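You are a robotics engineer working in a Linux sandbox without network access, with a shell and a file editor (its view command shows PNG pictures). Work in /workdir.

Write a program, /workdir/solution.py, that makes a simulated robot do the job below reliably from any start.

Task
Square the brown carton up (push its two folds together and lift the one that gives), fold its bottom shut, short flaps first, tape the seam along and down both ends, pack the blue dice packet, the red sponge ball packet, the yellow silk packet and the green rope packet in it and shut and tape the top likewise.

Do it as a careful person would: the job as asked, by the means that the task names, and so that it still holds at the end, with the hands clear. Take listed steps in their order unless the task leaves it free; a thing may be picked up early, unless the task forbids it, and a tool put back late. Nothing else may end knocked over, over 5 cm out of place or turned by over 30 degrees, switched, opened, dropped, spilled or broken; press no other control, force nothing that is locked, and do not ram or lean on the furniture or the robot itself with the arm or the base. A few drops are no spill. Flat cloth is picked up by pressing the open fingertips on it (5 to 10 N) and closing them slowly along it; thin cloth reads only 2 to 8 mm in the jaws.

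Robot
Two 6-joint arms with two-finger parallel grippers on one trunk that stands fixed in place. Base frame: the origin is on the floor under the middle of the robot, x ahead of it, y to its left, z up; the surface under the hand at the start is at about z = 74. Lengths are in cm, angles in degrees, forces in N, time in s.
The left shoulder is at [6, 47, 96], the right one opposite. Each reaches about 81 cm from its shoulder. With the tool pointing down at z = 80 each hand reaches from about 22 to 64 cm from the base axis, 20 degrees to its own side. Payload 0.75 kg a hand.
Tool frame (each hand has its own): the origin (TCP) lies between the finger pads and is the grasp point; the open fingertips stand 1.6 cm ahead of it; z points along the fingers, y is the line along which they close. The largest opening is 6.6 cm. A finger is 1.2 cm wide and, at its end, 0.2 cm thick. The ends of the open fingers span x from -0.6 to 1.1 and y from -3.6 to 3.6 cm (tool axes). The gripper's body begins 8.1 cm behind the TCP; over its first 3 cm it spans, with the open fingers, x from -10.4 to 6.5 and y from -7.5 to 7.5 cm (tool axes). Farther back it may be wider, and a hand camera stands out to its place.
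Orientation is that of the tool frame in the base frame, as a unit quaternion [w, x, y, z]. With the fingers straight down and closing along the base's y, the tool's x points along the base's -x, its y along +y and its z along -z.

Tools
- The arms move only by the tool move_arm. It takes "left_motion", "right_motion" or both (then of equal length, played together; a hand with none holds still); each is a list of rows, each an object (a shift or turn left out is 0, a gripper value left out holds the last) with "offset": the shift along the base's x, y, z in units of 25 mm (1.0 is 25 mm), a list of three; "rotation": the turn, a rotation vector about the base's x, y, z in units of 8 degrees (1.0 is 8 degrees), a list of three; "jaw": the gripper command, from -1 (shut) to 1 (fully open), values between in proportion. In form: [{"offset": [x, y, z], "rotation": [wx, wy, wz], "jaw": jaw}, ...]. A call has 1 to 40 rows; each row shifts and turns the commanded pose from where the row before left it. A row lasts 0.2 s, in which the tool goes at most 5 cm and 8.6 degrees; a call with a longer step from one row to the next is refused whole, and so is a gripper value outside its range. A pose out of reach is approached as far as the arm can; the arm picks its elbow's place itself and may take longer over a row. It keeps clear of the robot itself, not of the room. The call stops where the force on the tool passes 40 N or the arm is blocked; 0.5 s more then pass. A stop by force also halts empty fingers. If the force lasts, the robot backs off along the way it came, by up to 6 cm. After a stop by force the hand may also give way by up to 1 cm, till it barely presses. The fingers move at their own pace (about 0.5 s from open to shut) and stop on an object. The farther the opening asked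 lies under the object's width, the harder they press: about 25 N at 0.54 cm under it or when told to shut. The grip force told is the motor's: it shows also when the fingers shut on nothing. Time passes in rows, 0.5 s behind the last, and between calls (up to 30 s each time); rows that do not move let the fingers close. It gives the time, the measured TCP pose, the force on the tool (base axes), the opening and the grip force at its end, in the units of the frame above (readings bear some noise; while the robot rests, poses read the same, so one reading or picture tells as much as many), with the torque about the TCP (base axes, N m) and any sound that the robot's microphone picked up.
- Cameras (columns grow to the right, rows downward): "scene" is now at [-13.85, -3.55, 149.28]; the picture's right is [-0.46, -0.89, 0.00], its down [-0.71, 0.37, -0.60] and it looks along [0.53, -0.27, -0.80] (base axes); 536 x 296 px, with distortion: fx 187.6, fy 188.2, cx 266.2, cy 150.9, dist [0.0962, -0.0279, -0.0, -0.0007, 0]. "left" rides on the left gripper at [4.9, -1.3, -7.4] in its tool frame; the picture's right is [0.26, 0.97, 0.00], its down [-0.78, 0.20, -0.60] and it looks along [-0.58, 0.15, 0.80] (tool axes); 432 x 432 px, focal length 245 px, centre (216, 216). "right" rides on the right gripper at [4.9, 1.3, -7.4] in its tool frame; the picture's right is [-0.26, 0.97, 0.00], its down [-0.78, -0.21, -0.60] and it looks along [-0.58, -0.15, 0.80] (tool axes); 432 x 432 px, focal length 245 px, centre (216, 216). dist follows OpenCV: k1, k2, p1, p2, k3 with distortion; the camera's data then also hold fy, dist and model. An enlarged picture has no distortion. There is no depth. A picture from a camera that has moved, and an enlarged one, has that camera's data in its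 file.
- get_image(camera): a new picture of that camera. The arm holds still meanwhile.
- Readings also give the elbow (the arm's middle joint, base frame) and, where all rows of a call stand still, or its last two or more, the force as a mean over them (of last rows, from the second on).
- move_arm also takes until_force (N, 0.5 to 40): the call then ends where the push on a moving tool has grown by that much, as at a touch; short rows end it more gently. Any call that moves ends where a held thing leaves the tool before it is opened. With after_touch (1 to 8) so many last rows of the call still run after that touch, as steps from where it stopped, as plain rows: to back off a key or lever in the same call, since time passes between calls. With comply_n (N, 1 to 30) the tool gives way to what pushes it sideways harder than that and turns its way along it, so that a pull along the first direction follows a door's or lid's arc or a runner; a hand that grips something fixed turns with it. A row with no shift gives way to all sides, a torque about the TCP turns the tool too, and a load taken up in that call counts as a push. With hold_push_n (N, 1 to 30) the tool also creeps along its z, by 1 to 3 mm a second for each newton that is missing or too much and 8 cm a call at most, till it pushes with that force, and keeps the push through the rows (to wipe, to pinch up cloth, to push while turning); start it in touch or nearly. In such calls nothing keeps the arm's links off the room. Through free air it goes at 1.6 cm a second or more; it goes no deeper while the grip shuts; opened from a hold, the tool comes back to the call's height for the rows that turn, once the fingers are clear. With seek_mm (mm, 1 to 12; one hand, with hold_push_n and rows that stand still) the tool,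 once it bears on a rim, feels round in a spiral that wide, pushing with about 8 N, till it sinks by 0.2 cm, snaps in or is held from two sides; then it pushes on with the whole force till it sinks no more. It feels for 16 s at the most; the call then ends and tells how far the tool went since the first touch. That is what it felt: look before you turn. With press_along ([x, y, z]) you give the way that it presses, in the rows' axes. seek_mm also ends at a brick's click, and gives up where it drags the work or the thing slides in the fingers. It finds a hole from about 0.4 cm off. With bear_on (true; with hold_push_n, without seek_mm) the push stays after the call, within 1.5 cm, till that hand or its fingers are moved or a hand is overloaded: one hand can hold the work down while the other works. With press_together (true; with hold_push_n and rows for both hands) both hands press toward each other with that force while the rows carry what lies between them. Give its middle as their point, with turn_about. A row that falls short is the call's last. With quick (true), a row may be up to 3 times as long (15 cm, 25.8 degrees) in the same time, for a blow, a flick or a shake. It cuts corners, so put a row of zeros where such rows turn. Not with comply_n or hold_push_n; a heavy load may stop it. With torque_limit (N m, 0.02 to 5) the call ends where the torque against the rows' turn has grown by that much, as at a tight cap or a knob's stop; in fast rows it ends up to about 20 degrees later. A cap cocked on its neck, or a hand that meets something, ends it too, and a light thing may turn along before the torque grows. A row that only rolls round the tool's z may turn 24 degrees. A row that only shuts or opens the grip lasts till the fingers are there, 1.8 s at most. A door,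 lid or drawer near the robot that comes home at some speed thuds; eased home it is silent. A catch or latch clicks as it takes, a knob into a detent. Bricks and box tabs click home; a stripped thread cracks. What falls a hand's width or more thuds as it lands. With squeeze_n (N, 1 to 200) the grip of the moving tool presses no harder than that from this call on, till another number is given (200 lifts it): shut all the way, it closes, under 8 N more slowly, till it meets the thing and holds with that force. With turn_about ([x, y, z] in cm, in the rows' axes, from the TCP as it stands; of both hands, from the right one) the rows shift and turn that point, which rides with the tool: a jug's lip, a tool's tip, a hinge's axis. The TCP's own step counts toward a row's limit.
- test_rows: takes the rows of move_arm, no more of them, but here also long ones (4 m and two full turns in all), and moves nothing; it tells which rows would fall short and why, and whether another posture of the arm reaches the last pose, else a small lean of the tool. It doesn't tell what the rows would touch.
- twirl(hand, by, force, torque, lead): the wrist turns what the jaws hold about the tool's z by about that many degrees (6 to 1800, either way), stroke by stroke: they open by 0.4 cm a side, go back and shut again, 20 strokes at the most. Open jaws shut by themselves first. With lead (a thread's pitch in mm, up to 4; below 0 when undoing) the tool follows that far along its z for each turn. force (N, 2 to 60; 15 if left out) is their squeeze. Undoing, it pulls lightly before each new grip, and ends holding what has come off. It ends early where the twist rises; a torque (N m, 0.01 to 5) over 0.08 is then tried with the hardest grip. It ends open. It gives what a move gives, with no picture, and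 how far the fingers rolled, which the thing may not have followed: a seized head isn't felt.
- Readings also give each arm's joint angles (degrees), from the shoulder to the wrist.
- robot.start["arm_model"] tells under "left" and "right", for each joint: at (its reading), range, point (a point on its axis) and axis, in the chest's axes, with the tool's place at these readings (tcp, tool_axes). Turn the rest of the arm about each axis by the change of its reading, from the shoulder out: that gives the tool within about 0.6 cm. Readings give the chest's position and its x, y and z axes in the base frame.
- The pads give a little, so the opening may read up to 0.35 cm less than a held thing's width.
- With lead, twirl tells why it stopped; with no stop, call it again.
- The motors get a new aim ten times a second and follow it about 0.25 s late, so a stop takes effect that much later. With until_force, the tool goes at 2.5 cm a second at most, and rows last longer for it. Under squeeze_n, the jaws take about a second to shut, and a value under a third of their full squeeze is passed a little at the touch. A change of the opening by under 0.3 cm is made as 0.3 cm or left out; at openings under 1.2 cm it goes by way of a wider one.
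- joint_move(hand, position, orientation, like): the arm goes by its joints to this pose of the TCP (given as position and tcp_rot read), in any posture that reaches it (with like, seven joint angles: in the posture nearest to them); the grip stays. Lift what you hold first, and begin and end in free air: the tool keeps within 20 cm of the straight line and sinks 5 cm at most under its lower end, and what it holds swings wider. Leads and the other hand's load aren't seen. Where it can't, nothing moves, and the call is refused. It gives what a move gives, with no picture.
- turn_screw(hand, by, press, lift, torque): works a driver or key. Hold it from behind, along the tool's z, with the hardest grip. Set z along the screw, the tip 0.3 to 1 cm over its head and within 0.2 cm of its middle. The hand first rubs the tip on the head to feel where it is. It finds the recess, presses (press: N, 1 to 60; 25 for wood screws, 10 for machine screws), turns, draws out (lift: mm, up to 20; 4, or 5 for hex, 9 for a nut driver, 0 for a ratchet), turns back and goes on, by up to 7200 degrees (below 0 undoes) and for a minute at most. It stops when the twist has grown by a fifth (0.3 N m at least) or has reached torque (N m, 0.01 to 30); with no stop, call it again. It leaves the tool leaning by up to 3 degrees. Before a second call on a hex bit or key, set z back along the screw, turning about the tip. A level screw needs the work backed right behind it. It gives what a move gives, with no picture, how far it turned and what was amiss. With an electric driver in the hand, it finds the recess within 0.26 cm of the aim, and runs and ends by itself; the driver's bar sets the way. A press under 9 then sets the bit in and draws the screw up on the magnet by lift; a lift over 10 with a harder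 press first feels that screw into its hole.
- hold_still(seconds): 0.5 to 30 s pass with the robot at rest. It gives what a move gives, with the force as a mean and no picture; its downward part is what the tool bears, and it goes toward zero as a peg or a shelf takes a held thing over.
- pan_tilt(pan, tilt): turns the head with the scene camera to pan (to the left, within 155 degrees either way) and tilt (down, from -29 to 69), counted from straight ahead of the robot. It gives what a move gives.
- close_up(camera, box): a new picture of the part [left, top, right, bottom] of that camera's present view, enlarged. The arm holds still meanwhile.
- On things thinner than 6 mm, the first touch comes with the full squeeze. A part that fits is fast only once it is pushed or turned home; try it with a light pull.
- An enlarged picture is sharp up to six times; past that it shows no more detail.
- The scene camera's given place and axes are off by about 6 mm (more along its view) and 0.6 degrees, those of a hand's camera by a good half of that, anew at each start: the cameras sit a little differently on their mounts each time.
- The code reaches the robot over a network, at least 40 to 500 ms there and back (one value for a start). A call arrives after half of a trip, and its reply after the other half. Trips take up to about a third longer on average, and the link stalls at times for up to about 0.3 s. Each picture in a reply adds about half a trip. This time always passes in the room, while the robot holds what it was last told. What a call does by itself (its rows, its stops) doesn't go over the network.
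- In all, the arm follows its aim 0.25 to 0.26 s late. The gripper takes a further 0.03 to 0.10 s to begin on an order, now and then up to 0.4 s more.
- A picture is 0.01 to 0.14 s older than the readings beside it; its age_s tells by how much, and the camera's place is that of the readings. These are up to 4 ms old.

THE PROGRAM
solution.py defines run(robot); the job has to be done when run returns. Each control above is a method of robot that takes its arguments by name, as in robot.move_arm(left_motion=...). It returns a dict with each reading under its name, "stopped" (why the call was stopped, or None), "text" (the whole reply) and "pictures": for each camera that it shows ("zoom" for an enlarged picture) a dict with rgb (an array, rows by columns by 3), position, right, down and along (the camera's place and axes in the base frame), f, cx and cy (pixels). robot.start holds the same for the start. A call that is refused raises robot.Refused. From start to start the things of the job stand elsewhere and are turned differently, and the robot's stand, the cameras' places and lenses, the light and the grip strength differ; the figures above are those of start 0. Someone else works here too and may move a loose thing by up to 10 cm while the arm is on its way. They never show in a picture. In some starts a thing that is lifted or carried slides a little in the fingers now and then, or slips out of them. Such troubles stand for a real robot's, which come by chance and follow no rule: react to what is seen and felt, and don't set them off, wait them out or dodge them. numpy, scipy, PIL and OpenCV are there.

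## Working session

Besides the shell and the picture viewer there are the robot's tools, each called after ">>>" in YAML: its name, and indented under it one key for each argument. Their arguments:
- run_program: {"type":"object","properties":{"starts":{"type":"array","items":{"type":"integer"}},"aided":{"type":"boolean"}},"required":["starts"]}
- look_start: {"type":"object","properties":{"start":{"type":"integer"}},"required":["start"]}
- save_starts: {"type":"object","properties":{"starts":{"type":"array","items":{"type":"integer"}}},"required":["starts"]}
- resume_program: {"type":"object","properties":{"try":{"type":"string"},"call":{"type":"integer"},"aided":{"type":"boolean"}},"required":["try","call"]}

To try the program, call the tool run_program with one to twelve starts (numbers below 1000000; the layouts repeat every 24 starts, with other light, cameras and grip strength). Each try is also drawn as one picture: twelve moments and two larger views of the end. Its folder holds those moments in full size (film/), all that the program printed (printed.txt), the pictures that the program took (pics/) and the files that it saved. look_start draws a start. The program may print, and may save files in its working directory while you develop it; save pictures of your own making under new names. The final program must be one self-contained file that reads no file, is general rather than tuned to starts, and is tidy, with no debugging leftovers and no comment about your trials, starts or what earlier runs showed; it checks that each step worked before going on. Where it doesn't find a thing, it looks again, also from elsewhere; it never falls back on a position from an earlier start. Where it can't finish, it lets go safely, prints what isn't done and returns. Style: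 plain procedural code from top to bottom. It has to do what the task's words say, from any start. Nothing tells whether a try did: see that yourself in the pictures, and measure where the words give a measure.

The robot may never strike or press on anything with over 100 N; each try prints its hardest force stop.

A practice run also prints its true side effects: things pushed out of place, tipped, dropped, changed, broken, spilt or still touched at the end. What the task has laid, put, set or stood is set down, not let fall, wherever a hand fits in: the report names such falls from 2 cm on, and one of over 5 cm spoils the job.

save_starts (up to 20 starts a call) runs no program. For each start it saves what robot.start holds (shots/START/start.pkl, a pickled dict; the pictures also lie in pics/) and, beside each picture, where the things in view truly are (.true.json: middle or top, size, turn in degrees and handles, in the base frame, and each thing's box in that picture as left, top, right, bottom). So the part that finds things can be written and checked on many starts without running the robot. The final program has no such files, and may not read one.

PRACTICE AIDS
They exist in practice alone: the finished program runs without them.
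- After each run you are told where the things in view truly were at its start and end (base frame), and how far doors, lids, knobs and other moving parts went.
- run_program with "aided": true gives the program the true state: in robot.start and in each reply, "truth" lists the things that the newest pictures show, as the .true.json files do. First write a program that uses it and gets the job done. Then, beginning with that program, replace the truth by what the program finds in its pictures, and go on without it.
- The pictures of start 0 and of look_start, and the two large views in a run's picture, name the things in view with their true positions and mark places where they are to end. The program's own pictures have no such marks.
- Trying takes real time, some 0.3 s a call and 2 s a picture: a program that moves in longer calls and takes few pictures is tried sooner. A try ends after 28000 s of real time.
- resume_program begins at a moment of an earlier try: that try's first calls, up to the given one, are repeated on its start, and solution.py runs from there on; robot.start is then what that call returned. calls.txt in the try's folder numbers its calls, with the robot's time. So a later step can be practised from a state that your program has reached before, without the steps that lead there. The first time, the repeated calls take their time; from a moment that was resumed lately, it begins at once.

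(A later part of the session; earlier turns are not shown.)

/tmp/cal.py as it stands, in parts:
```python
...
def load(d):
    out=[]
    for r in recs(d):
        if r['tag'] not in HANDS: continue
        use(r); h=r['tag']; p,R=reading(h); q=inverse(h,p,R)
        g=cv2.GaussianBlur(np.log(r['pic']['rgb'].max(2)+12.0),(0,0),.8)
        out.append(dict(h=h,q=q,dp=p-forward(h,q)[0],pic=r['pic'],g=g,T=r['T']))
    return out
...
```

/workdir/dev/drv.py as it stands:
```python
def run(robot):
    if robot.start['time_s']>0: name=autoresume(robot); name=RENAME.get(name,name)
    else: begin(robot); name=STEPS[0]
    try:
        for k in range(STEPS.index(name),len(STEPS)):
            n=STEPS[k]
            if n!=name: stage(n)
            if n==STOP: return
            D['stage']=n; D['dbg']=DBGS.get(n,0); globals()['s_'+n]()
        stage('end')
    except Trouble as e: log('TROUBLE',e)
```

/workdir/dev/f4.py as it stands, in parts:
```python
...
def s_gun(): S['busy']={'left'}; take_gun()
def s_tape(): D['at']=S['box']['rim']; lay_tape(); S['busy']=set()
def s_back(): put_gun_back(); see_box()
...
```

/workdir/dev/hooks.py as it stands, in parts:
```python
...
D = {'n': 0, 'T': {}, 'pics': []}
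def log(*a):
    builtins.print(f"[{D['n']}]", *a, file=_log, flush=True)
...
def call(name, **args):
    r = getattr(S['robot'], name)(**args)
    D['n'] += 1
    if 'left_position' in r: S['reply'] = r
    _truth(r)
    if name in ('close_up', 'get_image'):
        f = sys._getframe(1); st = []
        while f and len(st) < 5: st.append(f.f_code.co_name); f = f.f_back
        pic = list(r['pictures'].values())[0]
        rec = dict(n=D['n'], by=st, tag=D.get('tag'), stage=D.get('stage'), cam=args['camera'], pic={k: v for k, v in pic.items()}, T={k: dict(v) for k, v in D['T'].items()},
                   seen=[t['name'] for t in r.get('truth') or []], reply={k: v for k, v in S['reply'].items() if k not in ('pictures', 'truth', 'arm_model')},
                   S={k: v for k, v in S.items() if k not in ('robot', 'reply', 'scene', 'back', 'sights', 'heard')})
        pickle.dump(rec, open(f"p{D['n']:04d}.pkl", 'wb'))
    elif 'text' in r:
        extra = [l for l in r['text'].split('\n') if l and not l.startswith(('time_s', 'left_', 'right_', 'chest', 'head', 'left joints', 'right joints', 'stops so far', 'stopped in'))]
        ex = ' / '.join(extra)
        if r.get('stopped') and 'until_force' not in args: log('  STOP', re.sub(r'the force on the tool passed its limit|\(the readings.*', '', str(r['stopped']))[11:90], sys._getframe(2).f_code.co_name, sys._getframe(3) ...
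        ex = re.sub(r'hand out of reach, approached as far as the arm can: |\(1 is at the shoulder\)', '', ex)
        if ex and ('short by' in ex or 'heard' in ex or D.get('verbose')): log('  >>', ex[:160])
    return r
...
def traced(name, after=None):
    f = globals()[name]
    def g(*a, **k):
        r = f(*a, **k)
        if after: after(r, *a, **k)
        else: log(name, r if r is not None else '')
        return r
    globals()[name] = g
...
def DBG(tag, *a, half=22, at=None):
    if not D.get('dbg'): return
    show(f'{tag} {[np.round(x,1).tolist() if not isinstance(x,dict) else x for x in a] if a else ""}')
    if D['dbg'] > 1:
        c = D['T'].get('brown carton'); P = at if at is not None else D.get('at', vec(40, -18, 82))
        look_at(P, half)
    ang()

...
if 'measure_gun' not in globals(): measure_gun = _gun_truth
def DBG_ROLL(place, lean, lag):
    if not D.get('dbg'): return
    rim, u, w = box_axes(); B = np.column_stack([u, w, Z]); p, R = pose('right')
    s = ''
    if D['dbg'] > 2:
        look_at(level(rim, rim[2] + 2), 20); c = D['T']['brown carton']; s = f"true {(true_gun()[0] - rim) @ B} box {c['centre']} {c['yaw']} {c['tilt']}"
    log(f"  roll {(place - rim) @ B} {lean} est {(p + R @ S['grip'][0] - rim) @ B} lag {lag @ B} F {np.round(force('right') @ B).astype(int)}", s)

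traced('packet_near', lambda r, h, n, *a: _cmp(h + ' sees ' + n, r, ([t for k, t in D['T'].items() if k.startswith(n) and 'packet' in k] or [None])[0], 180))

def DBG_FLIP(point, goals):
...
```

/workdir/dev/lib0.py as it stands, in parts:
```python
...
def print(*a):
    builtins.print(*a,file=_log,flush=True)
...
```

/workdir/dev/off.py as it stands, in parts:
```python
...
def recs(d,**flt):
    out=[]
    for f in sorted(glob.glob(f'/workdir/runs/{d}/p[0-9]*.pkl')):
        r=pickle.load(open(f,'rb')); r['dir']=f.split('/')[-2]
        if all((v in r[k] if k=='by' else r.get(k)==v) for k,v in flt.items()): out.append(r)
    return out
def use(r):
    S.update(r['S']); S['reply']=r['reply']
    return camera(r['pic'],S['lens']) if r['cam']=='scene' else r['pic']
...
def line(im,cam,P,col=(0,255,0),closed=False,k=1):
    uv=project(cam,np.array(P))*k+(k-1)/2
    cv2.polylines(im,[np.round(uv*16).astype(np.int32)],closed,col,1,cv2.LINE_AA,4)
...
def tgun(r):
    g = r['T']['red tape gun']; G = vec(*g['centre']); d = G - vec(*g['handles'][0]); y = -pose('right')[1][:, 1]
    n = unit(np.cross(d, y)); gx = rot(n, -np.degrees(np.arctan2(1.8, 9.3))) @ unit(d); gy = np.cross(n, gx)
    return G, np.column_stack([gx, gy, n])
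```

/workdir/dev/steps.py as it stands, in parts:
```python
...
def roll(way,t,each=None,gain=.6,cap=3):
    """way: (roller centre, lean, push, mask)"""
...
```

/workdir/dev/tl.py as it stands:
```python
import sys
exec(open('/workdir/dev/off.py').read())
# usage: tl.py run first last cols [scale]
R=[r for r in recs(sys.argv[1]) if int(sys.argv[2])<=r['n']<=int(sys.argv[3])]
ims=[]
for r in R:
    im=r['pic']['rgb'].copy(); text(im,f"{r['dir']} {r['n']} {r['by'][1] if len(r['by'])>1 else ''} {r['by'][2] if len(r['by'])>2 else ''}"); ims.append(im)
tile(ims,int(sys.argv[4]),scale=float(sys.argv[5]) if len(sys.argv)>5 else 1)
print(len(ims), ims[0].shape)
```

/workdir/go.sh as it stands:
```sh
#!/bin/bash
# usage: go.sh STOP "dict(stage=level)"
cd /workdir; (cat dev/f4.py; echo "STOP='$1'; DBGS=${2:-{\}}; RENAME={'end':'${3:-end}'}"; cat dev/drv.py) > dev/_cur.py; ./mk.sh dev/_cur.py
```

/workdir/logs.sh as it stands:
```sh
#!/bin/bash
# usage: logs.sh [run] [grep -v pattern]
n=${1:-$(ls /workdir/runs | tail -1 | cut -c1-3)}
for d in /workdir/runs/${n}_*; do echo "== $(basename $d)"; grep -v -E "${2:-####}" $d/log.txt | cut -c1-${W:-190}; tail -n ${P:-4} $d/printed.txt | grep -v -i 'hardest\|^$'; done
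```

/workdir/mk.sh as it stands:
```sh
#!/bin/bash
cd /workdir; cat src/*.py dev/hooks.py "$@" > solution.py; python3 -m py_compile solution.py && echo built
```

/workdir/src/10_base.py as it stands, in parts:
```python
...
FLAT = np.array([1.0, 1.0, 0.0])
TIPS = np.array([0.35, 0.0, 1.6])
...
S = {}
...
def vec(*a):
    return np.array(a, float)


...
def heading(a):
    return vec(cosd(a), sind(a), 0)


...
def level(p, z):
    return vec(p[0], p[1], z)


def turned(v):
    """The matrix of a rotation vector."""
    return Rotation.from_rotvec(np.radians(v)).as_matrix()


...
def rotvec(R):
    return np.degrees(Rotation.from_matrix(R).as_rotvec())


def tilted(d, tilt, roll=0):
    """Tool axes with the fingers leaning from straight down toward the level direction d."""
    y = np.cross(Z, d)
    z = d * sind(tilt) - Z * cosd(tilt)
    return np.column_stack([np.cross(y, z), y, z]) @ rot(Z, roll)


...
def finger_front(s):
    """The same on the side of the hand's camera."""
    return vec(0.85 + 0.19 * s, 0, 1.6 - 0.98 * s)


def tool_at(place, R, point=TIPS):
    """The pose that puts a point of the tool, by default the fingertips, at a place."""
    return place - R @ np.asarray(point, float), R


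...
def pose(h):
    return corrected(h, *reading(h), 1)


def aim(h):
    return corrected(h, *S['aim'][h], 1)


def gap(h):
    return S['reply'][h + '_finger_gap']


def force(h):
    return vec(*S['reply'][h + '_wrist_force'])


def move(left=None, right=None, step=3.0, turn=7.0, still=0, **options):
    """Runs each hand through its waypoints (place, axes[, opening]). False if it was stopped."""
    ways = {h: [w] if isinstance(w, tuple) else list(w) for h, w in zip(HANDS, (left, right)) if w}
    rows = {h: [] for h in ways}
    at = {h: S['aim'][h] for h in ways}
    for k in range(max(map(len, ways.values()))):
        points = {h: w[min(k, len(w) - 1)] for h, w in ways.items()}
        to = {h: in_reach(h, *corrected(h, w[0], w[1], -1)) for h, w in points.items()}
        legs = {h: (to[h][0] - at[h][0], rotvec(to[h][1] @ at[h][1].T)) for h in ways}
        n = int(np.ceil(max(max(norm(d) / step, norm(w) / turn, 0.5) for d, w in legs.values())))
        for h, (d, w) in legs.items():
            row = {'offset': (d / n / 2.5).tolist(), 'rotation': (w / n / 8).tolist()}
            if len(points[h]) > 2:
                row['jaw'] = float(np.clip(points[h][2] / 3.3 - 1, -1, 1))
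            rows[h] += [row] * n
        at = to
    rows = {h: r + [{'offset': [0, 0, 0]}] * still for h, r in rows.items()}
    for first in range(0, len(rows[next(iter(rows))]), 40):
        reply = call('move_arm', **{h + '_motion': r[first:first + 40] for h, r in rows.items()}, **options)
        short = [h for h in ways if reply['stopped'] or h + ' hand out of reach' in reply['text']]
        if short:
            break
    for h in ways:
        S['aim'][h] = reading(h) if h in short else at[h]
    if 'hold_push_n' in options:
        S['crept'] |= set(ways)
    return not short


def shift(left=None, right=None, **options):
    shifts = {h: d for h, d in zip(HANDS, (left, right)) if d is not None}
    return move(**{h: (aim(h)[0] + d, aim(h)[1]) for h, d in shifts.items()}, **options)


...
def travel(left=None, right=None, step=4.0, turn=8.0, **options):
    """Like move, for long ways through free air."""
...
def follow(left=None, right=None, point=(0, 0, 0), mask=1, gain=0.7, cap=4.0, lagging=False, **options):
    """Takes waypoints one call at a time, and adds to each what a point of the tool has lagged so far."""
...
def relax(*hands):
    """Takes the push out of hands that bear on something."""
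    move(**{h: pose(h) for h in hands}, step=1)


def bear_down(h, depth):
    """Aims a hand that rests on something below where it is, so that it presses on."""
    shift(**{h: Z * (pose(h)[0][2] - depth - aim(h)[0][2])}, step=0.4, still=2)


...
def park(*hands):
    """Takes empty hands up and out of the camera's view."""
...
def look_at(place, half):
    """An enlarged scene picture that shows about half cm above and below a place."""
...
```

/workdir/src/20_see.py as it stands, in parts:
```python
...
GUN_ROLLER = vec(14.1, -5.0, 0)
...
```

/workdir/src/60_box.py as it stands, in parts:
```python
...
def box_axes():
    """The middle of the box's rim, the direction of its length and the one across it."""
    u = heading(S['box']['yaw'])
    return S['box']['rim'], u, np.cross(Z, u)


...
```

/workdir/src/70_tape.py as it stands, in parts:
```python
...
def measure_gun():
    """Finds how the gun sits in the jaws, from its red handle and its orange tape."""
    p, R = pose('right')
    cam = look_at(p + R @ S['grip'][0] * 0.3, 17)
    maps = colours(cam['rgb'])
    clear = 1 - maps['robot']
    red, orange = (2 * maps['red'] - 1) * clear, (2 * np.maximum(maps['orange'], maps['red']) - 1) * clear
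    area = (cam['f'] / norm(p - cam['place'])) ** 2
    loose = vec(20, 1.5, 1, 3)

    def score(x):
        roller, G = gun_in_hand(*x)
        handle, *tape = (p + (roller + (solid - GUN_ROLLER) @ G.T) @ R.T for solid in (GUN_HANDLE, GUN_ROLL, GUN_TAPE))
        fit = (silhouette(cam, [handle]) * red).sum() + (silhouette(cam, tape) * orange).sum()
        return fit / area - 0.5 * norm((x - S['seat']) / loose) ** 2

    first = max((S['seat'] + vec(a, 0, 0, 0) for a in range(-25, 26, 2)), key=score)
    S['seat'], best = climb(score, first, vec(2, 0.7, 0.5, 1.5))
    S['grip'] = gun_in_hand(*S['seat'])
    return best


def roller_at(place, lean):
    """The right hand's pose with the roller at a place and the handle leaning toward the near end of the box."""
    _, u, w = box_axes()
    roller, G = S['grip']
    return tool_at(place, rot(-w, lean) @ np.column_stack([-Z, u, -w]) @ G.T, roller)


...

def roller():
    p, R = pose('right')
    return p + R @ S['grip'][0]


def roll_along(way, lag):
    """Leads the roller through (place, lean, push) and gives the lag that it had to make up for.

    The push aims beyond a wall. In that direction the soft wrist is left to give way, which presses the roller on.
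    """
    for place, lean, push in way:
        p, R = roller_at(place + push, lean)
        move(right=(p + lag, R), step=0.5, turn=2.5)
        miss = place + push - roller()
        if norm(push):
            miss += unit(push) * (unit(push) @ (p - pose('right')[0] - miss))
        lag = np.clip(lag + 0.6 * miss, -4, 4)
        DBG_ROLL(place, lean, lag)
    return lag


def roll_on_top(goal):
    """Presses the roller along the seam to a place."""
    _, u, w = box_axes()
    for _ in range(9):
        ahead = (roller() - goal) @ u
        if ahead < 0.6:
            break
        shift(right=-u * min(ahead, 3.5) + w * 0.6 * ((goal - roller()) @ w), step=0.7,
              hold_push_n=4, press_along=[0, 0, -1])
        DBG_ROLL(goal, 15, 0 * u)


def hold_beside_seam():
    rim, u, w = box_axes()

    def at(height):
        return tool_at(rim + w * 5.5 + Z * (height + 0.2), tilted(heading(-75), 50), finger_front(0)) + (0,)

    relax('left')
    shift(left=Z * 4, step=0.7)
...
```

View /workdir/view/a.png

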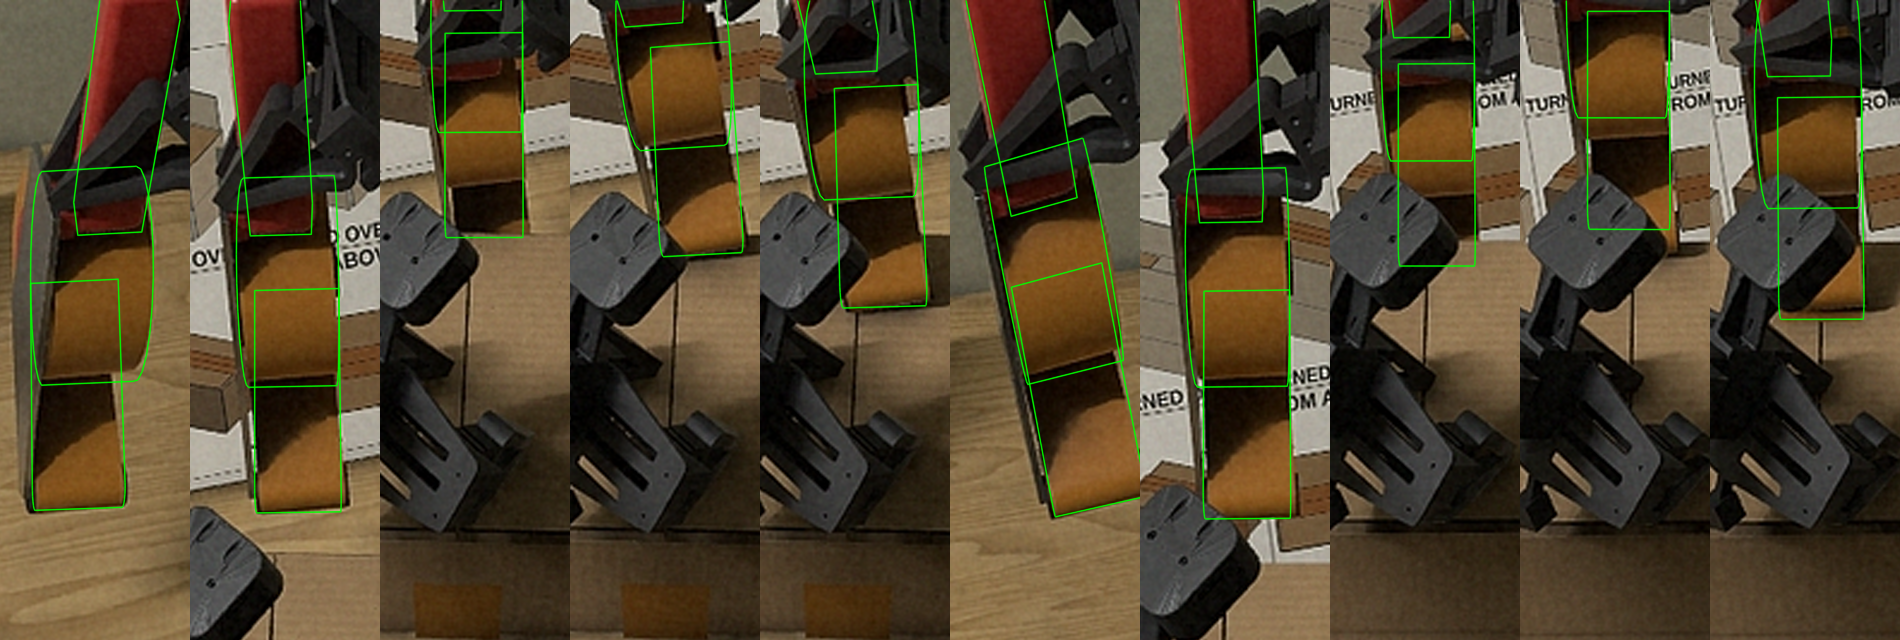

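```bash
cd /workdir; python3 - <<'E'
s=open('src/70_tape.py').read()
a=s.index('def roller():')
s=s[:a]+'''def roller():
    p, R = pose('right')
    return p + R @ S['grip'][0]


def roll_along(way, gain=0.6, **options):
    """Leads the roller through (place, lean, push), square to the box, and gives how often the tape ran off the roll.

    The push aims beyond a wall. In that direction the soft wrist is left to give way, which presses the roller on.
    """
    _, u, w = box_axes()
    rips = 0
    for place, lean, push in way:
        p, R = roller_at(place + u * push, lean)
        move(right=tool_at(place + u * push + S['lag'], turned(S['twist']) @ R, S['grip'][0]), step=0.6, turn=2.5, **options)
        rips += heard('rip')
        miss, askew = place - roller(), rotvec(R @ pose('right')[1].T)
        if push:
            miss = u * (u @ (p - pose('right')[0])) + w * (w @ miss) / 2 + Z * miss[2]
            askew -= w * (w @ askew)
        S['lag'] = np.clip(S['lag'] + gain * miss * (FLAT if options else 1), -4, 4)
        S['twist'] = np.clip(S['twist'] + gain * askew, -12, 12)
        DBG_ROLL(place, lean, S['lag'])
    return rips


def hold_beside_seam():
    rim, u, w = box_axes()

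    def at(height):
        return tool_at(rim + w * 5.5 + Z * (height + 0.2), tilted(heading(-75), 50), finger_front(0)) + (0,)

    relax('left')
    shift(left=Z * 4, step=0.7)
    follow(left=[at(z) for z in (4, 3, 2, 1, 0.3)], point=TIPS, gain=0.6, step=0.8)
    bear_down('left', 3)


def lay_tape():
    """Rolls one strip up the far end, along the seam and down the near end, and snaps it off."""
    see_box()
    rim, u, w = box_axes()
    press = {'hold_push_n': 5, 'press_along': [0, 0, -1]}

    def at(along, height):
        return rim + u * along + Z * height

    S.update(lag=np.zeros(3), twist=np.zeros(3))
    travel(right=roller_at(at(15, 4) - w * 18, 8), step=2, turn=5)
    measure_gun()
    move(right=roller_at(at(15.5, 3), 8), step=2, still=2)
    roll_along([(at(15.5, 3), 8, 0)] * 2)
    measure_gun()
    roll_along([(at(15, z), 8, 0) for z in (0, -2.5, -4.5, -5.3)])
    roll_along([(at(12.6, -5.3), 8, push) for push in (1, -0.1, -1, -2)])
    DBG('wall')
    roll_along([(at(12.6, z), 8, -2) for z in (-4, -2.6, -1.2)])
    rim = rim + u * np.clip((roller() - rim) @ u - 12.4, -1.5, 1.5)
    roll_along([(at(12.6, 0), 10, -1.3), (at(12.4, 1), 12, -0.2), (at(11.8, 1.6), 14, 0), (at(10.8, 1.6), 15, 0)])
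    DBG('rim')
    measure_gun()
    roll_along([(at(x, 1.6), 15, 0) for x in (9.5, 7.5, 5.2)], **press)
    hold_beside_seam()
    DBG('aside')
    measure_gun()
    roll_along([(at(x, 1.6), 15, 0) for x in np.linspace(2.6, -10.4, 6)], **press)
    DBG('near')
    S['lag'][2] = aim('right')[0][2] + (aim('right')[1] @ S['grip'][0] - roller())[2]
    roll_along([(at(x, z), lean, 0) for x, z, lean in
                ((-11.8, 1.5, 18), (-12.8, 1.4, 24), (-13.3, 1, 32), (-13.5, 0.3, 41), (-13.5, -0.5, 50))])
    roll_along([(at(-12.6, z), lean, push) for z, lean, push in ((-1.2, 55, 0.3), (-1.7, 57, 1.4), (-2.3, 58, 2.4))])
    DBG('over')
    roll_along([(at(-12.6, -z), 58, 2.4) for z in (3.2, 4.1, 5, 6)])
    DBG('down')
    shift(right=-u * 3, step=0.7)
    shift(right=Z * 6 - w * 8, step=0.7)
    DBG('snap')
    shift(right=Z * 8 - w * 8, step=1)
    relax('left')
    shift(left=Z * 6, step=1)
    park('left')
    DBG('taped')
'''
s=s.replace("loose = vec(20, 1.5, 1, 3)","loose = vec(20, 1, 1, 1.2)")
open('src/70_tape.py','w').write(s)
s=open('src/10_base.py').read()
s=s.replace('''def move(left''','''def heard(sound):
    return any(line.startswith('heard') and sound in line for line in S['reply']['text'].splitlines())


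def move(left''')
open('src/10_base.py','w').write(s)
s=open('dev/hooks.py').read()
a=s.index('def DBG_ROLL'); b=s.index("traced('packet_near'")
s=s[:a]+'''def DBG_ROLL(place, lean, lag):
    if not D.get('dbg'): return
    rim, u, w = box_axes(); B = np.column_stack([u, w, Z]); p, R = pose('right')
    s = 'RIP' if heard('rip') else ''
    if D['dbg'] > 2:
        look_at(level(rim, rim[2] + 2), 20); c = D['T']['brown carton']; g = D['T']['red tape gun']; s += f" gun {g['tilt']} {g['yaw']:.0f}"
    log(f" {(place - rim) @ B} {lean} est {(roller() - rim) @ B} lag {lag @ B} skew {rotvec(R @ roller_at(place, lean)[1].T) @ B} tw {S['twist'] @ B} F{np.round(force('right') @ B).astype(int)}", s)
traced('measure_gun', lambda r: log('seat', S['seat'], f'{r:.0f}', 'true tilt', D['T']['red tape gun']['tilt'], 'est %.1f' % (90 - abs(np.degrees(np.arcsin((pose('right')[1] @ S['grip'][1])[2, 2]))))))

'''+s[b:]
s=s.replace("'heard' in ex or","('heard' in ex and 'heard: rip' not in ex) or")
open('dev/hooks.py','w').write(s)
s=open('dev/f4.py').read()
s=s.replace("def s_tape(): ","def s_tape(): S.setdefault('seat',vec(38,0,0,0)); ")
open('dev/f4.py','w').write(s)
E
./go.sh back2 "dict(tape2=3)"
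```

```text
built
```

>>> resume_program:
  try: "086_start4"
  call: 916
  aided: true

```text
start 4: the program ran to its end; ended at 1691 s after 106 calls; force stops 0; side effects: post gun is still touched; picture: runs/087_start4/film.png
truly, at the start (base frame, cm): blue dice packet middle [50.9, 4.5, 76.0], turned 3.0 degrees; brown carton inside top [34.7, -18.7, 81.8], turned -8.0 degrees; red sponge ball packet middle [45.3, 11.0, 76.5], turned -2.0 degrees; yellow silk packet middle [50.3, 17.6, 75.8], turned 2.0 degrees; green rope packet middle [46.2, 23.8, 76.3], turned -3.0 degrees; brown carton left bottom flap middle [30.7, -22.3, 74.8], turned to 0.0 degrees (shut 90.0, open 0.0); brown carton front bottom flap middle [34.1, -23.1, 74.2], turned to 0.0 degrees (shut 90.0, open 0.0); brown carton left wall middle [31.8, -13.9, 74.8], turned to 2.0 degrees (shut 90.0, open 0.0); brown carton back bottom flap middle [49.0, -25.1, 75.1], turned to 0.0 degrees (shut 90.0, open 0.0); brown carton back wall middle [50.2, -16.3, 75.1], turned to 178.0 degrees (shut 90.0, open 0.0); brown carton left top flap middle [33.0, -5.4, 74.8], turned to 0.0 degrees (shut 90.0, open 0.0); brown carton front top flap middle [36.5, -5.5, 74.2], turned to 0.0 degrees (shut 90.0, open 0.0); brown carton back top flap middle [51.3, -7.5, 75.1], turned to 0.0 degrees (shut 90.0, open 0.0); red tape gun middle [44.4, -43.8, 76.9], turned 17.0 degrees; stock tray middle [48.3, 14.0, 74.6], turned 0.0 degrees; carton leaflet middle [74.7, -12.8, 87.3], turned -89.0 degrees
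truly, at the end (base frame, cm): brown carton middle [36.2, -22.3, 79.2], turned 163.0 degrees; red tape gun middle [12.6, -23.8, 103.2], turned -18.0 degrees; brown carton right top flap middle [31.3, -12.8, 83.9], turned to 90.4 degrees (shut 90.0, open 0.0); brown carton right wall middle [27.7, -11.7, 79.2], turned to 89.7 degrees (shut 90.0, open 0.0); brown carton front top flap middle [37.3, -18.6, 84.3], turned to 90.0 degrees (shut 90.0, open 0.0); brown carton back top flap middle [39.5, -11.2, 84.3], turned to 90.4 degrees (shut 90.0, open 0.0); red t-shirt middle [59.4, 42.7, 79.0], its own corners (two of the hem, then the upper outer ends) [[55.1, 32.8, 74.6], [56.9, 36.0, 74.5], [63.4, 33.0, 77.4], [61.9, 33.0, 74.8]], the middle of its top edge [61.6, 48.5, 82.3], 12% lying open; washing basket middle [60.0, 43.0, 78.2], turned -180.0 degrees; brown carton left top flap middle [45.4, -17.0, 83.9], turned to 90.7 degrees (shut 90.0, open 0.0); brown carton back wall middle [40.5, -7.5, 79.2], turned to 90.3 degrees (shut 90.0, open 0.0)
truly, parts that move: brown carton left bottom flap turns from 90 (shut) to 0 (open) degrees: 0 at the start, 0 to 89.7 on the way, 89.7 at the end; brown carton front bottom flap turns from 90 (shut) to 0 (open) degrees: 0 at the start, 0 to 0 on the way, 0 at the end; brown carton left wall turns from 90 (shut) to 0 (open) degrees: 2 at the start, 2 to 89.7 on the way, 89.7 at the end; brown carton back bottom flap turns from 90 (shut) to 0 (open) degrees: 0 at the start, 0 to 0 on the way, 0 at the end; brown carton back wall turns from 90 (shut) to 0 (open) degrees: 178 at the start, 90.3 to 178 on the way, 90.3 at the end; brown carton left top flap turns from 90 (shut) to 0 (open) degrees: 0 at the start, 0 to 92.4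 on the way, 90.7 at the end; brown carton front top flap turns from 90 (shut) to 0 (open) degrees: 0 at the start, 0 to 90.5 on the way, 90 at the end; brown carton back top flap turns from 90 (shut) to 0 (open) degrees: 0 at the start, 0 to 90.5 on the way, 90.4 at the end
```

```bash
cd /workdir; W=200 ./logs.sh 087 '  A ' | head -70; python3 dev/tl.py '087*' 1010 1100 2
```

```text
== 087_start4
[916] 086_start4 tape2 0.07
[917] box [ 38.4 -14.9  84.3] -17 [92.4 92.2 90.5 90.5] skew -0 tilt 90 z 79.2
[919] seat [42.3 -0.4 -1.1 -1.7] 66 true tilt 86 est 85.1
[922]  [15.5 -0.   3. ] 8 est [14.7 -0.4  2. ] lag [0.5 0.2 0.6] skew [-2.6  2.4  0.6] tw [ 1.5 -1.5 -0.4] F[-12 -10  -7]  gun 88 -29
[924]  [15.5 -0.   3. ] 8 est [15.3 -0.   1.6] lag [0.6 0.2 1.5] skew [-1.9  1.7  0.1] tw [ 2.7 -2.5 -0.4] F[14 11 -1]  gun 89 -23
[925] seat [42.9 -0.4 -1.2 -2.7] 80 true tilt 89 est 88.8
[927]  [15. -0.  0.] 8 est [14.8 -0.2 -0.8] lag [0.7 0.3 1.9] skew [-0.8  1.1 -0.1] tw [ 3.1 -3.1 -0.3] F[16 14 -3]  gun 89 -20
[929]  [15.  -0.  -2.5] 8 est [14.8  0.1 -2.5] lag [0.8 0.3 2. ] skew [0.2 0.4 0.3] tw [ 3.  -3.4 -0.5] F[14 11 -3]  gun 90 -12
[931]  [15.  -0.  -4.5] 8 est [15.2 -0.1 -3.8] lag [0.7 0.3 1.6] skew [ 0.3 -0.7 -0.2] tw [ 2.8 -2.9 -0.4] F[ 9  5 -1]  gun 90 -12
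[933]  [15.  -0.  -5.3] 8 est [15.1 -0.  -4.4] lag [0.7 0.3 1. ] skew [ 0.6 -0.7 -0.4] tw [ 2.5 -2.5 -0.2] F[4 2 0]  gun 90 -11
[935]  [12.6 -0.  -5.3] 8 est [13.5 -0.3 -6.1] lag [0.6 0.4 1.5] skew [-0.4  0.4 -0.2] tw [ 2.7 -2.5 -0.1] F[12  9 -5]  gun 89 -17
[937]  [12.6 -0.  -5.3] 8 est [12.8 -0.3 -5.7] lag [0.4 0.5 1.7] skew [-0.4  0.1  0.1] tw [ 3.  -2.5 -0.1] F[16 11 -6]  gun 89 -17
[939]  [12.6 -0.  -5.3] 8 est [12.9 -0.7 -5.3] lag [-0.1  0.7  1.8] skew [-0.2 -1.4  0.2] tw [ 3.1 -2.5 -0.3] F[16  9 -6]  gun 89 -16
[941]  [12.6 -0.  -5.3] 8 est [12.5 -0.7 -5.1] lag [-0.6  1.   1.7] skew [-0.2 -2.7  0.4] tw [ 3.2 -2.5 -0.5] F[18 10 -8]  gun 89 -16
[941] wall  t=1599.6 | l p[ 35.  -14.1  86.5] e[ 0.2 -1.   2.8] a3.5 F[-1.2  0.2 17.7] g6.55 | r p[ 50.1 -17.3  99.5] e[ 1.7 -0.8 -1.7] a3.4 F[20.1  4.6 -7.6] g2.06
[944]  [12.6 -0.  -4. ] 8 est [12.5 -0.9 -4.4] lag [-1.   1.2  1.9] skew [-0.5 -3.6  0.9] tw [ 3.5 -2.5 -1.1] F[ 11   4 -11]  gun 89 -17
[946]  [12.6 -0.  -2.6] 8 est [12.3 -0.8 -2.9] lag [-1.1  1.4  2. ] skew [-0.4 -4.2  0.5] tw [ 3.7 -2.5 -1.3] F[  9   2 -13]  gun 89 -17
[948]  [12.6 -0.  -1.2] 8 est [12.3 -0.5 -1.4] lag [-1.2  1.6  2.1] skew [-0.1 -4.2 -0.1] tw [ 3.8 -2.5 -1.3] F[  9   2 -13]  gun 89 -16
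[950]  [12.5  0.   0. ] 10 est [12.3 -0.4 -0.1] lag [-1.2  1.7  2.2] skew [-0.6 -3.4 -0.2] tw [ 4.1 -2.5 -1.2] F[  9   2 -11] RIP gun 88 -18
[952]  [12.3 -0.   1. ] 12 est [11.3  0.9  1.1] lag [-0.5  1.4  2.1] skew [ 0.9 -0.6 -0.9] tw [ 3.6 -2.5 -0.7] F[  2   0 -10] RIP gun 90 -13
[954]  [11.7 -0.   1.6] 14 est [10.4  1.2  1.8] lag [0.3 0.7 2. ] skew [ 0.4  0.9 -0.5] tw [ 3.3 -3.  -0.4] F[13 11 -3]  gun 89 -15
[956]  [10.7  0.   1.6] 15 est [10.2  0.4  1.6] lag [0.6 0.5 2. ] skew [ 0.2  0.6 -0.7] tw [ 3.2 -3.4  0.1] F[12 11 -2]  gun 89 -15
[956] rim  t=1611.7 | l p[ 35.  -14.1  86.5] e[ 0.2 -1.   2.8] a3.5 F[-1.6  0.3 16.9] g6.55 | r p[ 47.  -15.3 106.2] e[ 0.7  0.6 -1.9] a4.8 F[14.8  6.7 -2.2] g2.06
[958] seat [42.7 -0.4 -1.2 -3.3] 55 true tilt 89 est 90.0
[960]  [ 9.4 -0.   1.6] 15 est [9.6 0.1 1.5] lag [0.5 0.4 2. ] skew [ 0.1 -0.5 -0.1] tw [ 3.1 -3.1  0.2] F[11 10  0]  gun 89 -15
[962]  [7.4 0.  1.6] 15 est [8.4 0.3 1.5] lag [-0.1  0.2  2. ] skew [ 0.9 -2.4  0.4] tw [ 2.5 -1.7 -0.1] F[9 8 4] RIP gun 90 -12
[964]  [ 5.1 -0.   1.6] 15 est [5.7 0.3 1.5] lag [-0.4 -0.   2. ] skew [ 0.9 -1.2  0.1] tw [ 2.  -1.  -0.2] F[9 8 3] RIP gun 90 -12
[972] aside  t=1632.9 | l p[40.6 -9.9 86.6] e[ 0.4 -0.6  2.3] a2.2 F[-3.3  5.1 16.9] g0.0 | r p[ 41.8 -14.  106. ] e[ 0.8  0.5 -2.1] a1.8 F[5.8 2.8 1.3] g2.05
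[974] seat [42.4 -0.4 -1.2 -3.5] 56 true tilt 90 est 89.4
[976]  [ 2.5 -0.   1.6] 15 est [3.  0.3 1.4] lag [-0.7 -0.2  2. ] skew [ 0.7 -1.2  0.2] tw [ 1.6 -0.2 -0.3] F[7 8 6] RIP gun 90 -12
[978]  [-0.1  0.   1.6] 15 est [-0.1  0.1  1.4] lag [-0.7 -0.2  2. ] skew [0.1 0.  0.2] tw [ 1.5 -0.3 -0.4] F[7 9 5] RIP gun 89 -14
[980]  [-2.7  0.   1.6] 15 est [-2.7  0.1  1.4] lag [-0.7 -0.3  2. ] skew [ 0.1 -0.2 -0.2] tw [ 1.5 -0.2 -0.3] F[7 8 6] RIP gun 89 -15
[982]  [-5.3 -0.   1.6] 15 est [-5.2 -0.   1.4] lag [-0.7 -0.3  2. ] skew [-0.1  0.  -0. ] tw [ 1.5 -0.2 -0.3] F[5 8 6] RIP gun 89 -15
[984]  [-7.9 -0.   1.6] 15 est [-8.  -0.   1.4] lag [-0.7 -0.3  2. ] skew [-0.1  0.2  0.1] tw [ 1.6 -0.3 -0.3] F[5 9 5] RIP gun 89 -15
[986]  [-10.5  -0.    1.6] 15 est [-11.5  -0.4   0.8] lag [-0. -0.  2.] skew [-0.7  1.5 -0.5] tw [ 2.  -1.2  0. ] F[ 2  3 -2] RIP gun 89 -18
[986] near  t=1646.6 | l p[40.6 -9.9 86.6] e[ 0.4 -0.7  2.3] a2.3 F[-2.2  3.1 16.1] g0.0 | r p[ 26.4  -9.4 105.3] e[ 0.4  0.6 -2.8] a2.9 F[ 3.   2.7 -1.7] g2.05
[989]  [-11.9  -0.    1.5] 18 est [-12.2  -0.3   0.7] lag [0.2 0.1 3.3] skew [-1.   0.9 -0.6] tw [ 2.6 -1.7  0.4] F[ 1 13 -2]  gun 88 -19
[991]  [-12.9   0.    1.4] 24 est [-13.1  -0.    1.1] lag [0.3 0.2 3.5] skew [ 0.1  0.3 -0.5] tw [ 2.5 -1.9  0.7] F[ 1 12 -4]  gun 88 -16
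[993]  [-13.4   0.    1. ] 32 est [-13.5   0.3   1.6] lag [ 0.4 -0.   3.1] skew [ 1.4  0.1 -0.2] tw [ 1.7 -1.9  0.8] F[1 0 1]  gun 89 -14
[995]  [-13.6   0.    0.3] 41 est [-13.6   0.1   0.3] lag [ 0.4 -0.1  3.2] skew [ 0.6  0.5 -0.2] tw [ 1.4 -2.2  0.9] F[1 1 0]  gun 87 -16
[997]  [-13.6   0.   -0.5] 50 est [-13.3  -0.4  -0.7] lag [0.2 0.2 3.3] skew [-0.2  0.  -0.3] tw [ 1.5 -2.2  1.1] F[ 2 -1  1]  gun 86 -17
[999]  [-12.7  -0.   -1.2] 55 est [-12.4   0.   -1.4] lag [0.2 0.2 3.4] skew [ 0.4  0.3 -0.5] tw [ 1.2 -2.2  1.4] F[ 2 -2  0]  gun 86 -17
[1001]  [-12.7  -0.   -1.7] 57 est [-11.7   0.2  -1.7] lag [0.4 0.1 3.4] skew [0.2 0.4 0.2] tw [ 1.1 -2.2  1.2] F[0 2 1]  gun 86 -17
[1003]  [-12.7  -0.   -2.3] 58 est [-10.7   0.   -2.2] lag [0.6 0.1 3.3] skew [0.5 0.7 0.1] tw [ 0.8 -2.2  1.2] F[-3  1  1]  gun 87 -17
[1003] over  t=1663.9 | l p[ 40.6 -10.   86.5] e[ 0.4 -0.7  2.3] a2.4 F[-1.1  2.4 16. ] g0.0 | r p[14.2 -5.7 95.6] e[ 0.   0.4 -2.5] a3.2 F[-2.7  1.4  1.2] g2.06
[1006]  [-12.7  -0.   -3.2] 58 est [-10.6   0.1  -3.3] lag [0.7 0.1 3.4] skew [ 0.5  0.8 -0. ] tw [ 0.5 -2.2  1.2] F[-2  1  1]  gun 87 -17
[1008]  [-12.7  -0.   -4.1] 58 est [-10.6   0.2  -4.1] lag [0.8 0.  3.4] skew [0.4 0.8 0.1] tw [ 0.3 -2.2  1.1] F[-2 -1  1]  gun 87 -17
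[1010]  [-12.7  -0.   -5. ] 58 est [-10.5   0.   -5.1] lag [ 0.8 -0.   3.5] skew [0.  0.7 0.1] tw [ 0.3 -2.2  1.1] F[-4  0  2]  gun 87 -17
[1012]  [-12.7  -0.   -6. ] 58 est [-10.5   0.1  -5.8] lag [ 0.9 -0.   3.4] skew [-0.   0.7  0.2] tw [ 0.3 -2.2  1. ] F[-3  1  2]  gun 87 -17
[1012] down  t=1670.5 | l p[ 40.6 -10.   86.5] e[ 0.4 -0.7  2.2] a2.4 F[-1.2  1.2 14.8] g0.0 | r p[14.4 -5.6 92. ] e[-0.3  0.5 -2.6] a3.1 F[-2.7  2.   1.8] g2.06
[1015] snap  t=1676.9 | l p[ 40.6 -10.   86.5] e[ 0.4 -0.7  2.3] a2.4 F[-0.9  1.  15.2] g0.0 | r p[  9.9 -12.4  97.3] e[ 0.4  0.5 -3.3] a2.5 F[ -2.8  10.4 -10.3] g2.06
[1017]   >> heard: snap
[1021] taped  t=1690.1 | l p[ 27.4  49.8 103.8] e[ 0.4 -0.2 -0.2] a0.6 F[9.  1.3 2.8] g6.59 | r p[  7.8 -20.2 105.6] e[ 0.7  0.3 -3. ] a2.4 F[-1.1  1.9 -8. ] g2.06
[1022] #### ck back2 t=1690.1
5 (294, 536, 3)
```

View /workdir/view/a.png

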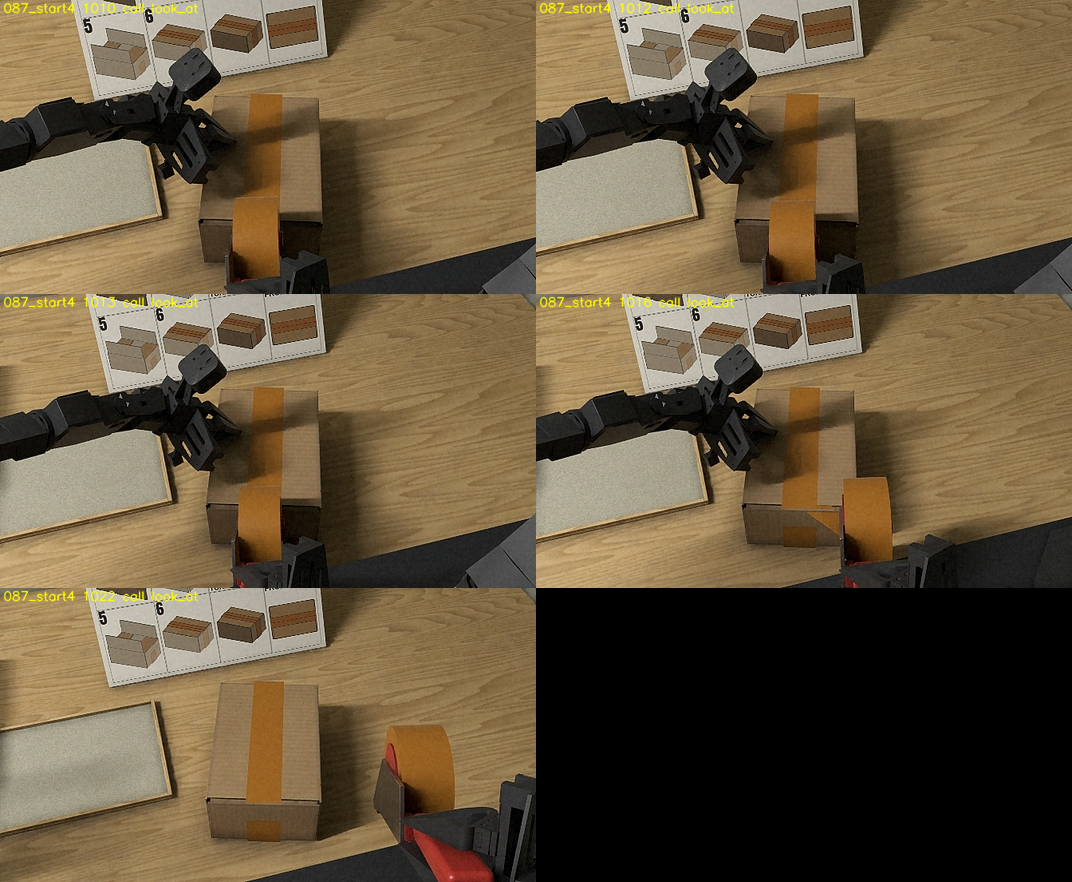

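```bash
cd /workdir; cat >> dev/hooks.py <<'E'

def from_picture(robot, run, n):
    r = pickle.load(open(glob.glob(f'/workdir/runs/{run:03d}_*/p{n:04d}.pkl')[0], 'rb'))
    s, d = pickle.load(open(sorted(glob.glob(f'/workdir/runs/{run:03d}_*/ck_*.pkl'))[0], 'rb'))
    S.update(s); S.update(r['S']); D.update(n=n, T=r['T'], stage='tape', seen=r['seen']); S['robot'] = robot; S['reply'] = robot.start
E
cat > dev/x1.py <<'E'
def run(robot):
    from_picture(robot,87,999); D['dbg']=3
    rim,u,w=box_axes(); rim=rim-u*.1; D['at']=rim
    at=lambda a,h: rim+u*a+Z*h
    roll_along([(at(-12.6,z),lean,push) for z,lean,push in ((-1.5,58,1.4),(-1.5,60,2.4),(-2.0,61,2.9),(-2.5,62,3.4),(-3,62,3.9),(-3.5,62,4.4),(-4,62,4.9),(-4.5,62,4.9),(-4.5,62,2),(-4.5,62,0),(-4.5,62,-1))])
    DBG('x')
E
./mk.sh dev/x1.py
```

```text
built
```

>>> resume_program:
  try: "087_start4"
  call: 999
  aided: true

```text
start 4: the program ran to its end; ended at 1680 s after 23 calls; force stops 0; side effects: post carton back top is still touched; post gun is still touched; picture: runs/088_start4/film.png
truly, at the start (base frame, cm): blue dice packet middle [50.9, 4.5, 76.0], turned 3.0 degrees; brown carton inside top [34.7, -18.7, 81.8], turned -8.0 degrees; red sponge ball packet middle [45.3, 11.0, 76.5], turned -2.0 degrees; yellow silk packet middle [50.3, 17.6, 75.8], turned 2.0 degrees; green rope packet middle [46.2, 23.8, 76.3], turned -3.0 degrees; brown carton left bottom flap middle [30.7, -22.3, 74.8], turned to 0.0 degrees (shut 90.0, open 0.0); brown carton front bottom flap middle [34.1, -23.1, 74.2], turned to 0.0 degrees (shut 90.0, open 0.0); brown carton left wall middle [31.8, -13.9, 74.8], turned to 2.0 degrees (shut 90.0, open 0.0); brown carton back bottom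 flap middle [49.0, -25.1, 75.1], turned to 0.0 degrees (shut 90.0, open 0.0); brown carton back wall middle [50.2, -16.3, 75.1], turned to 178.0 degrees (shut 90.0, open 0.0); brown carton left top flap middle [33.0, -5.4, 74.8], turned to 0.0 degrees (shut 90.0, open 0.0); brown carton front top flap middle [36.5, -5.5, 74.2], turned to 0.0 degrees (shut 90.0, open 0.0); brown carton back top flap middle [51.3, -7.5, 75.1], turned to 0.0 degrees (shut 90.0, open 0.0); red tape gun middle [44.4, -43.8, 76.9], turned 17.0 degrees; stock tray middle [48.3, 14.0, 74.6], turned 0.0 degrees; carton leaflet middle [74.7, -12.8, 87.3], turned -89.0 degrees
truly, at the end (base frame, cm): brown carton middle [37.7, -22.8, 79.2], turned 166.0 degrees; brown carton back top flap middle [40.5, -11.6, 84.3], turned to 90.4 degrees (shut 90.0, open 0.0); brown carton back wall middle [41.4, -7.9, 79.2], turned to 90.3 degrees (shut 90.0, open 0.0); red tape gun middle [14.8, -9.2, 90.1], turned -28.0 degrees; brown carton right top flap middle [32.4, -13.5, 83.8], turned to 91.0 degrees (shut 90.0, open 0.0); brown carton front top flap middle [38.6, -19.1, 84.3], turned to 90.1 degrees (shut 90.0, open 0.0); brown carton left top flap middle [46.7, -17.2, 83.8], turned to 91.1 degrees (shut 90.0, open 0.0); brown carton right wall middle [28.7, -12.6, 79.2], turned to 89.7 degrees (shut 90.0, open 0.0); brown carton left wall middle [50.4, -18.1, 79.2], turned to 89.7 degrees (shut 90.0, open 0.0); stock tray middle [48.5, 13.8, 74.6], turned 1.0 degrees; carton leaflet middle [74.7, -12.8, 87.3], turned -89.0 degrees
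truly, parts that move: brown carton left bottom flap turns from 90 (shut) to 0 (open) degrees: 0 at the start, 0 to 0 on the way, 0 at the end; brown carton front bottom flap turns from 90 (shut) to 0 (open) degrees: 0 at the start, 0 to 0 on the way, 0 at the end; brown carton left wall turns from 90 (shut) to 0 (open) degrees: 2 at the start, 2 to 89.7 on the way, 89.7 at the end; brown carton back bottom flap turns from 90 (shut) to 0 (open) degrees: 0 at the start, 0 to 0 on the way, 0 at the end; brown carton back wall turns from 90 (shut) to 0 (open) degrees: 178 at the start, 90.3 to 178 on the way, 90.3 at the end; brown carton left top flap turns from 90 (shut) to 0 (open) degrees: 0 at the start, 0 to 91.2 on the way, 91.1 at the end; brown carton front top flap turns from 90 (shut) to 0 (open) degrees: 0 at the start, 0 to 90.5 on the way, 90.1 at the end; brown carton back top flap turns from 90 (shut) to 0 (open) degrees: 0 at the start, 0 to 90.5 on the way, 90.4 at the end
```

```bash
cd /workdir; W=200 ./logs.sh 088 '  A ' | head -70; python3 - <<'E'
exec(open('/workdir/dev/off.py').read())
ims=[]
for r in recs('088*'):
    cam=use(r); rim,u,w=box_axes(); B=np.column_stack([u,w,Z]); G,A=tgun(r); p,R=pose('right')
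    print(r['n'],(G+A@GUN_ROLLER-rim)@B,'lean %.1f'%np.degrees(np.arctan2(A[:,0]@u,-A[2,0])),'gap',gap('right'),'T',vec(*r['reply']['right_torque'])@B, r['T']['brown carton']['centre'])
E
```

```text
== 088_start4
[1001]  [-12.7  -0.   -1.5] 58 est [-11.6   0.2  -1.6] lag [0.3 0.1 3.4] skew [0.1 0.5 0.2] tw [ 1.2 -2.2  1.3] F[-1  1  1]  gun 86 -17
[1003]  [-12.7  -0.   -1.5] 60 est [-10.8   0.3  -1.6] lag [0.5 0.  3.5] skew [0.7 0.7 0.5] tw [ 0.7 -2.2  1. ] F[-2  0  3]  gun 87 -16
[1005]  [-12.7  -0.   -2. ] 61 est [-10.5   0.3  -2.1] lag [ 0.8 -0.1  3.5] skew [0.5 1.3 0.4] tw [ 0.5 -2.2  0.7] F[-4  1  1]  gun 87 -17
[1006]   >> heard: snap, rip
[1007]  [-12.7  -0.   -2.5] 62 est [-10.3   0.4  -2.8] lag [ 1.1 -0.2  3.7] skew [1.  2.1 0.4] tw [-0.1 -2.2  0.5] F[-5  1  2] RIP gun 89 -17
[1009]  [-12.7  -0.   -3. ] 62 est [-10.2   0.5  -3.3] lag [ 1.7 -0.3  3.9] skew [0.9 2.5 0.7] tw [-0.7 -2.2  0.1] F[-9  1  1]  gun 89 -18
[1011]  [-12.7  -0.   -3.5] 62 est [-9.9  0.6 -4. ] lag [ 2.2 -0.5  4. ] skew [1.1 3.7 0.5] tw [-1.3 -2.2 -0.2] F[-10   1   0] RIP gun 91 -21
[1013]  [-12.7  -0.   -4. ] 62 est [-8.4  0.2 -4.3] lag [ 2.  -0.6  4. ] skew [ 0.6  3.7 -1. ] tw [-1.7 -2.2  0.4] F[-9  0  0]  gun 92 -29
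[1014]   >> heard: snap
[1015]  [-12.7  -0.   -4.5] 62 est [-8.3  0.2 -4.6] lag [ 1.8 -0.6  4. ] skew [-0.   3.4 -0.6] tw [-1.7 -2.2  0.8] F[-8  1  2]  gun 91 -29
[1017]  [-12.7  -0.   -4.5] 62 est [-9.1 -0.9 -4.1] lag [ 0.7 -0.4  3.8] skew [-2.3  0.5 -0.7] tw [-0.3 -2.2  1.2] F[ 5 -7 -1]  gun 89 -30
[1019]  [-12.7  -0.   -4.5] 62 est [-11.8  -0.8  -3.9] lag [0.2 0.1 3.4] skew [-1.8 -0.6  0.1] tw [ 0.8 -1.9  1.1] F[ 7 -7  0]  gun 90 -28
[1021]  [-12.7  -0.   -4.5] 62 est [-13.4  -0.2  -4.4] lag [0.1 0.2 3.4] skew [-0.5 -0.3 -0.1] tw [ 1.1 -1.9  1.2] F[ 6 -8  0]  gun 91 -28
[1021] x  t=1679.4 | l p[ 40.7 -10.   86.6] e[ 0.5 -0.7  2.3] a2.4 F[-1.   1.5 16. ] g0.0 | r p[10.5 -4.5 92.1] e[ 0.5  0.1 -2.9] a2.4 F[ 3.2 -9.  -0.5] g1.97
1001 [-12.83   0.25  -2.7 ] lean 52.9 gap 2.06 T [-0.16  0.65  0.01] [36.2, -22.3, 79.2]
1003 [-12.79   0.28  -3.5 ] lean 51.5 gap 2.06 T [-0.14  0.7   0.02] [36.2, -22.3, 79.2]
1005 [-12.73   0.05  -4.4 ] lean 50.7 gap 2.08 T [-0.14  0.86 -0.02] [36.2, -22.3, 79.2]
1007 [-12.73   0.04  -5.27] lean 50.2 gap 2.09 T [-0.12  0.96 -0.23] [36.2, -22.3, 79.2]
1009 [-12.64  -0.24  -5.69] lean 50.0 gap 2.06 T [ 0.08  1.08 -0.32] [36.2, -22.3, 79.2]
1011 [-12.76  -1.06  -6.55] lean 47.9 gap 2.1 T [ 0.16  1.29 -0.32] [36.2, -22.3, 79.2]
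1013 [-11.88  -3.43  -6.97] lean 46.7 gap 2.14 T [ 0.25  1.08 -0.51] [37.7, -22.8, 79.2]
1015 [-11.87  -3.57  -7.3 ] lean 47.2 gap 2.14 T [ 0.12  1.14 -0.53] [37.7, -22.8, 79.2]
1017 [-11.79  -4.65  -6.21] lean 52.9 gap 2.0 T [0.1  0.57 0.21] [37.7, -22.8, 79.2]
1019 [-14.48  -4.45  -6.06] lean 54.1 gap 1.97 T [0.09 0.43 0.31] [37.7, -22.8, 79.2]
1021 [-15.87  -3.85  -6.35] lean 54.4 gap 1.97 T [0.05 0.37 0.26] [37.7, -22.8, 79.2]
1022 [-15.87  -3.85  -6.35] lean 54.4 gap 1.97 T [0.05 0.37 0.26] [37.7, -22.8, 79.2]
```

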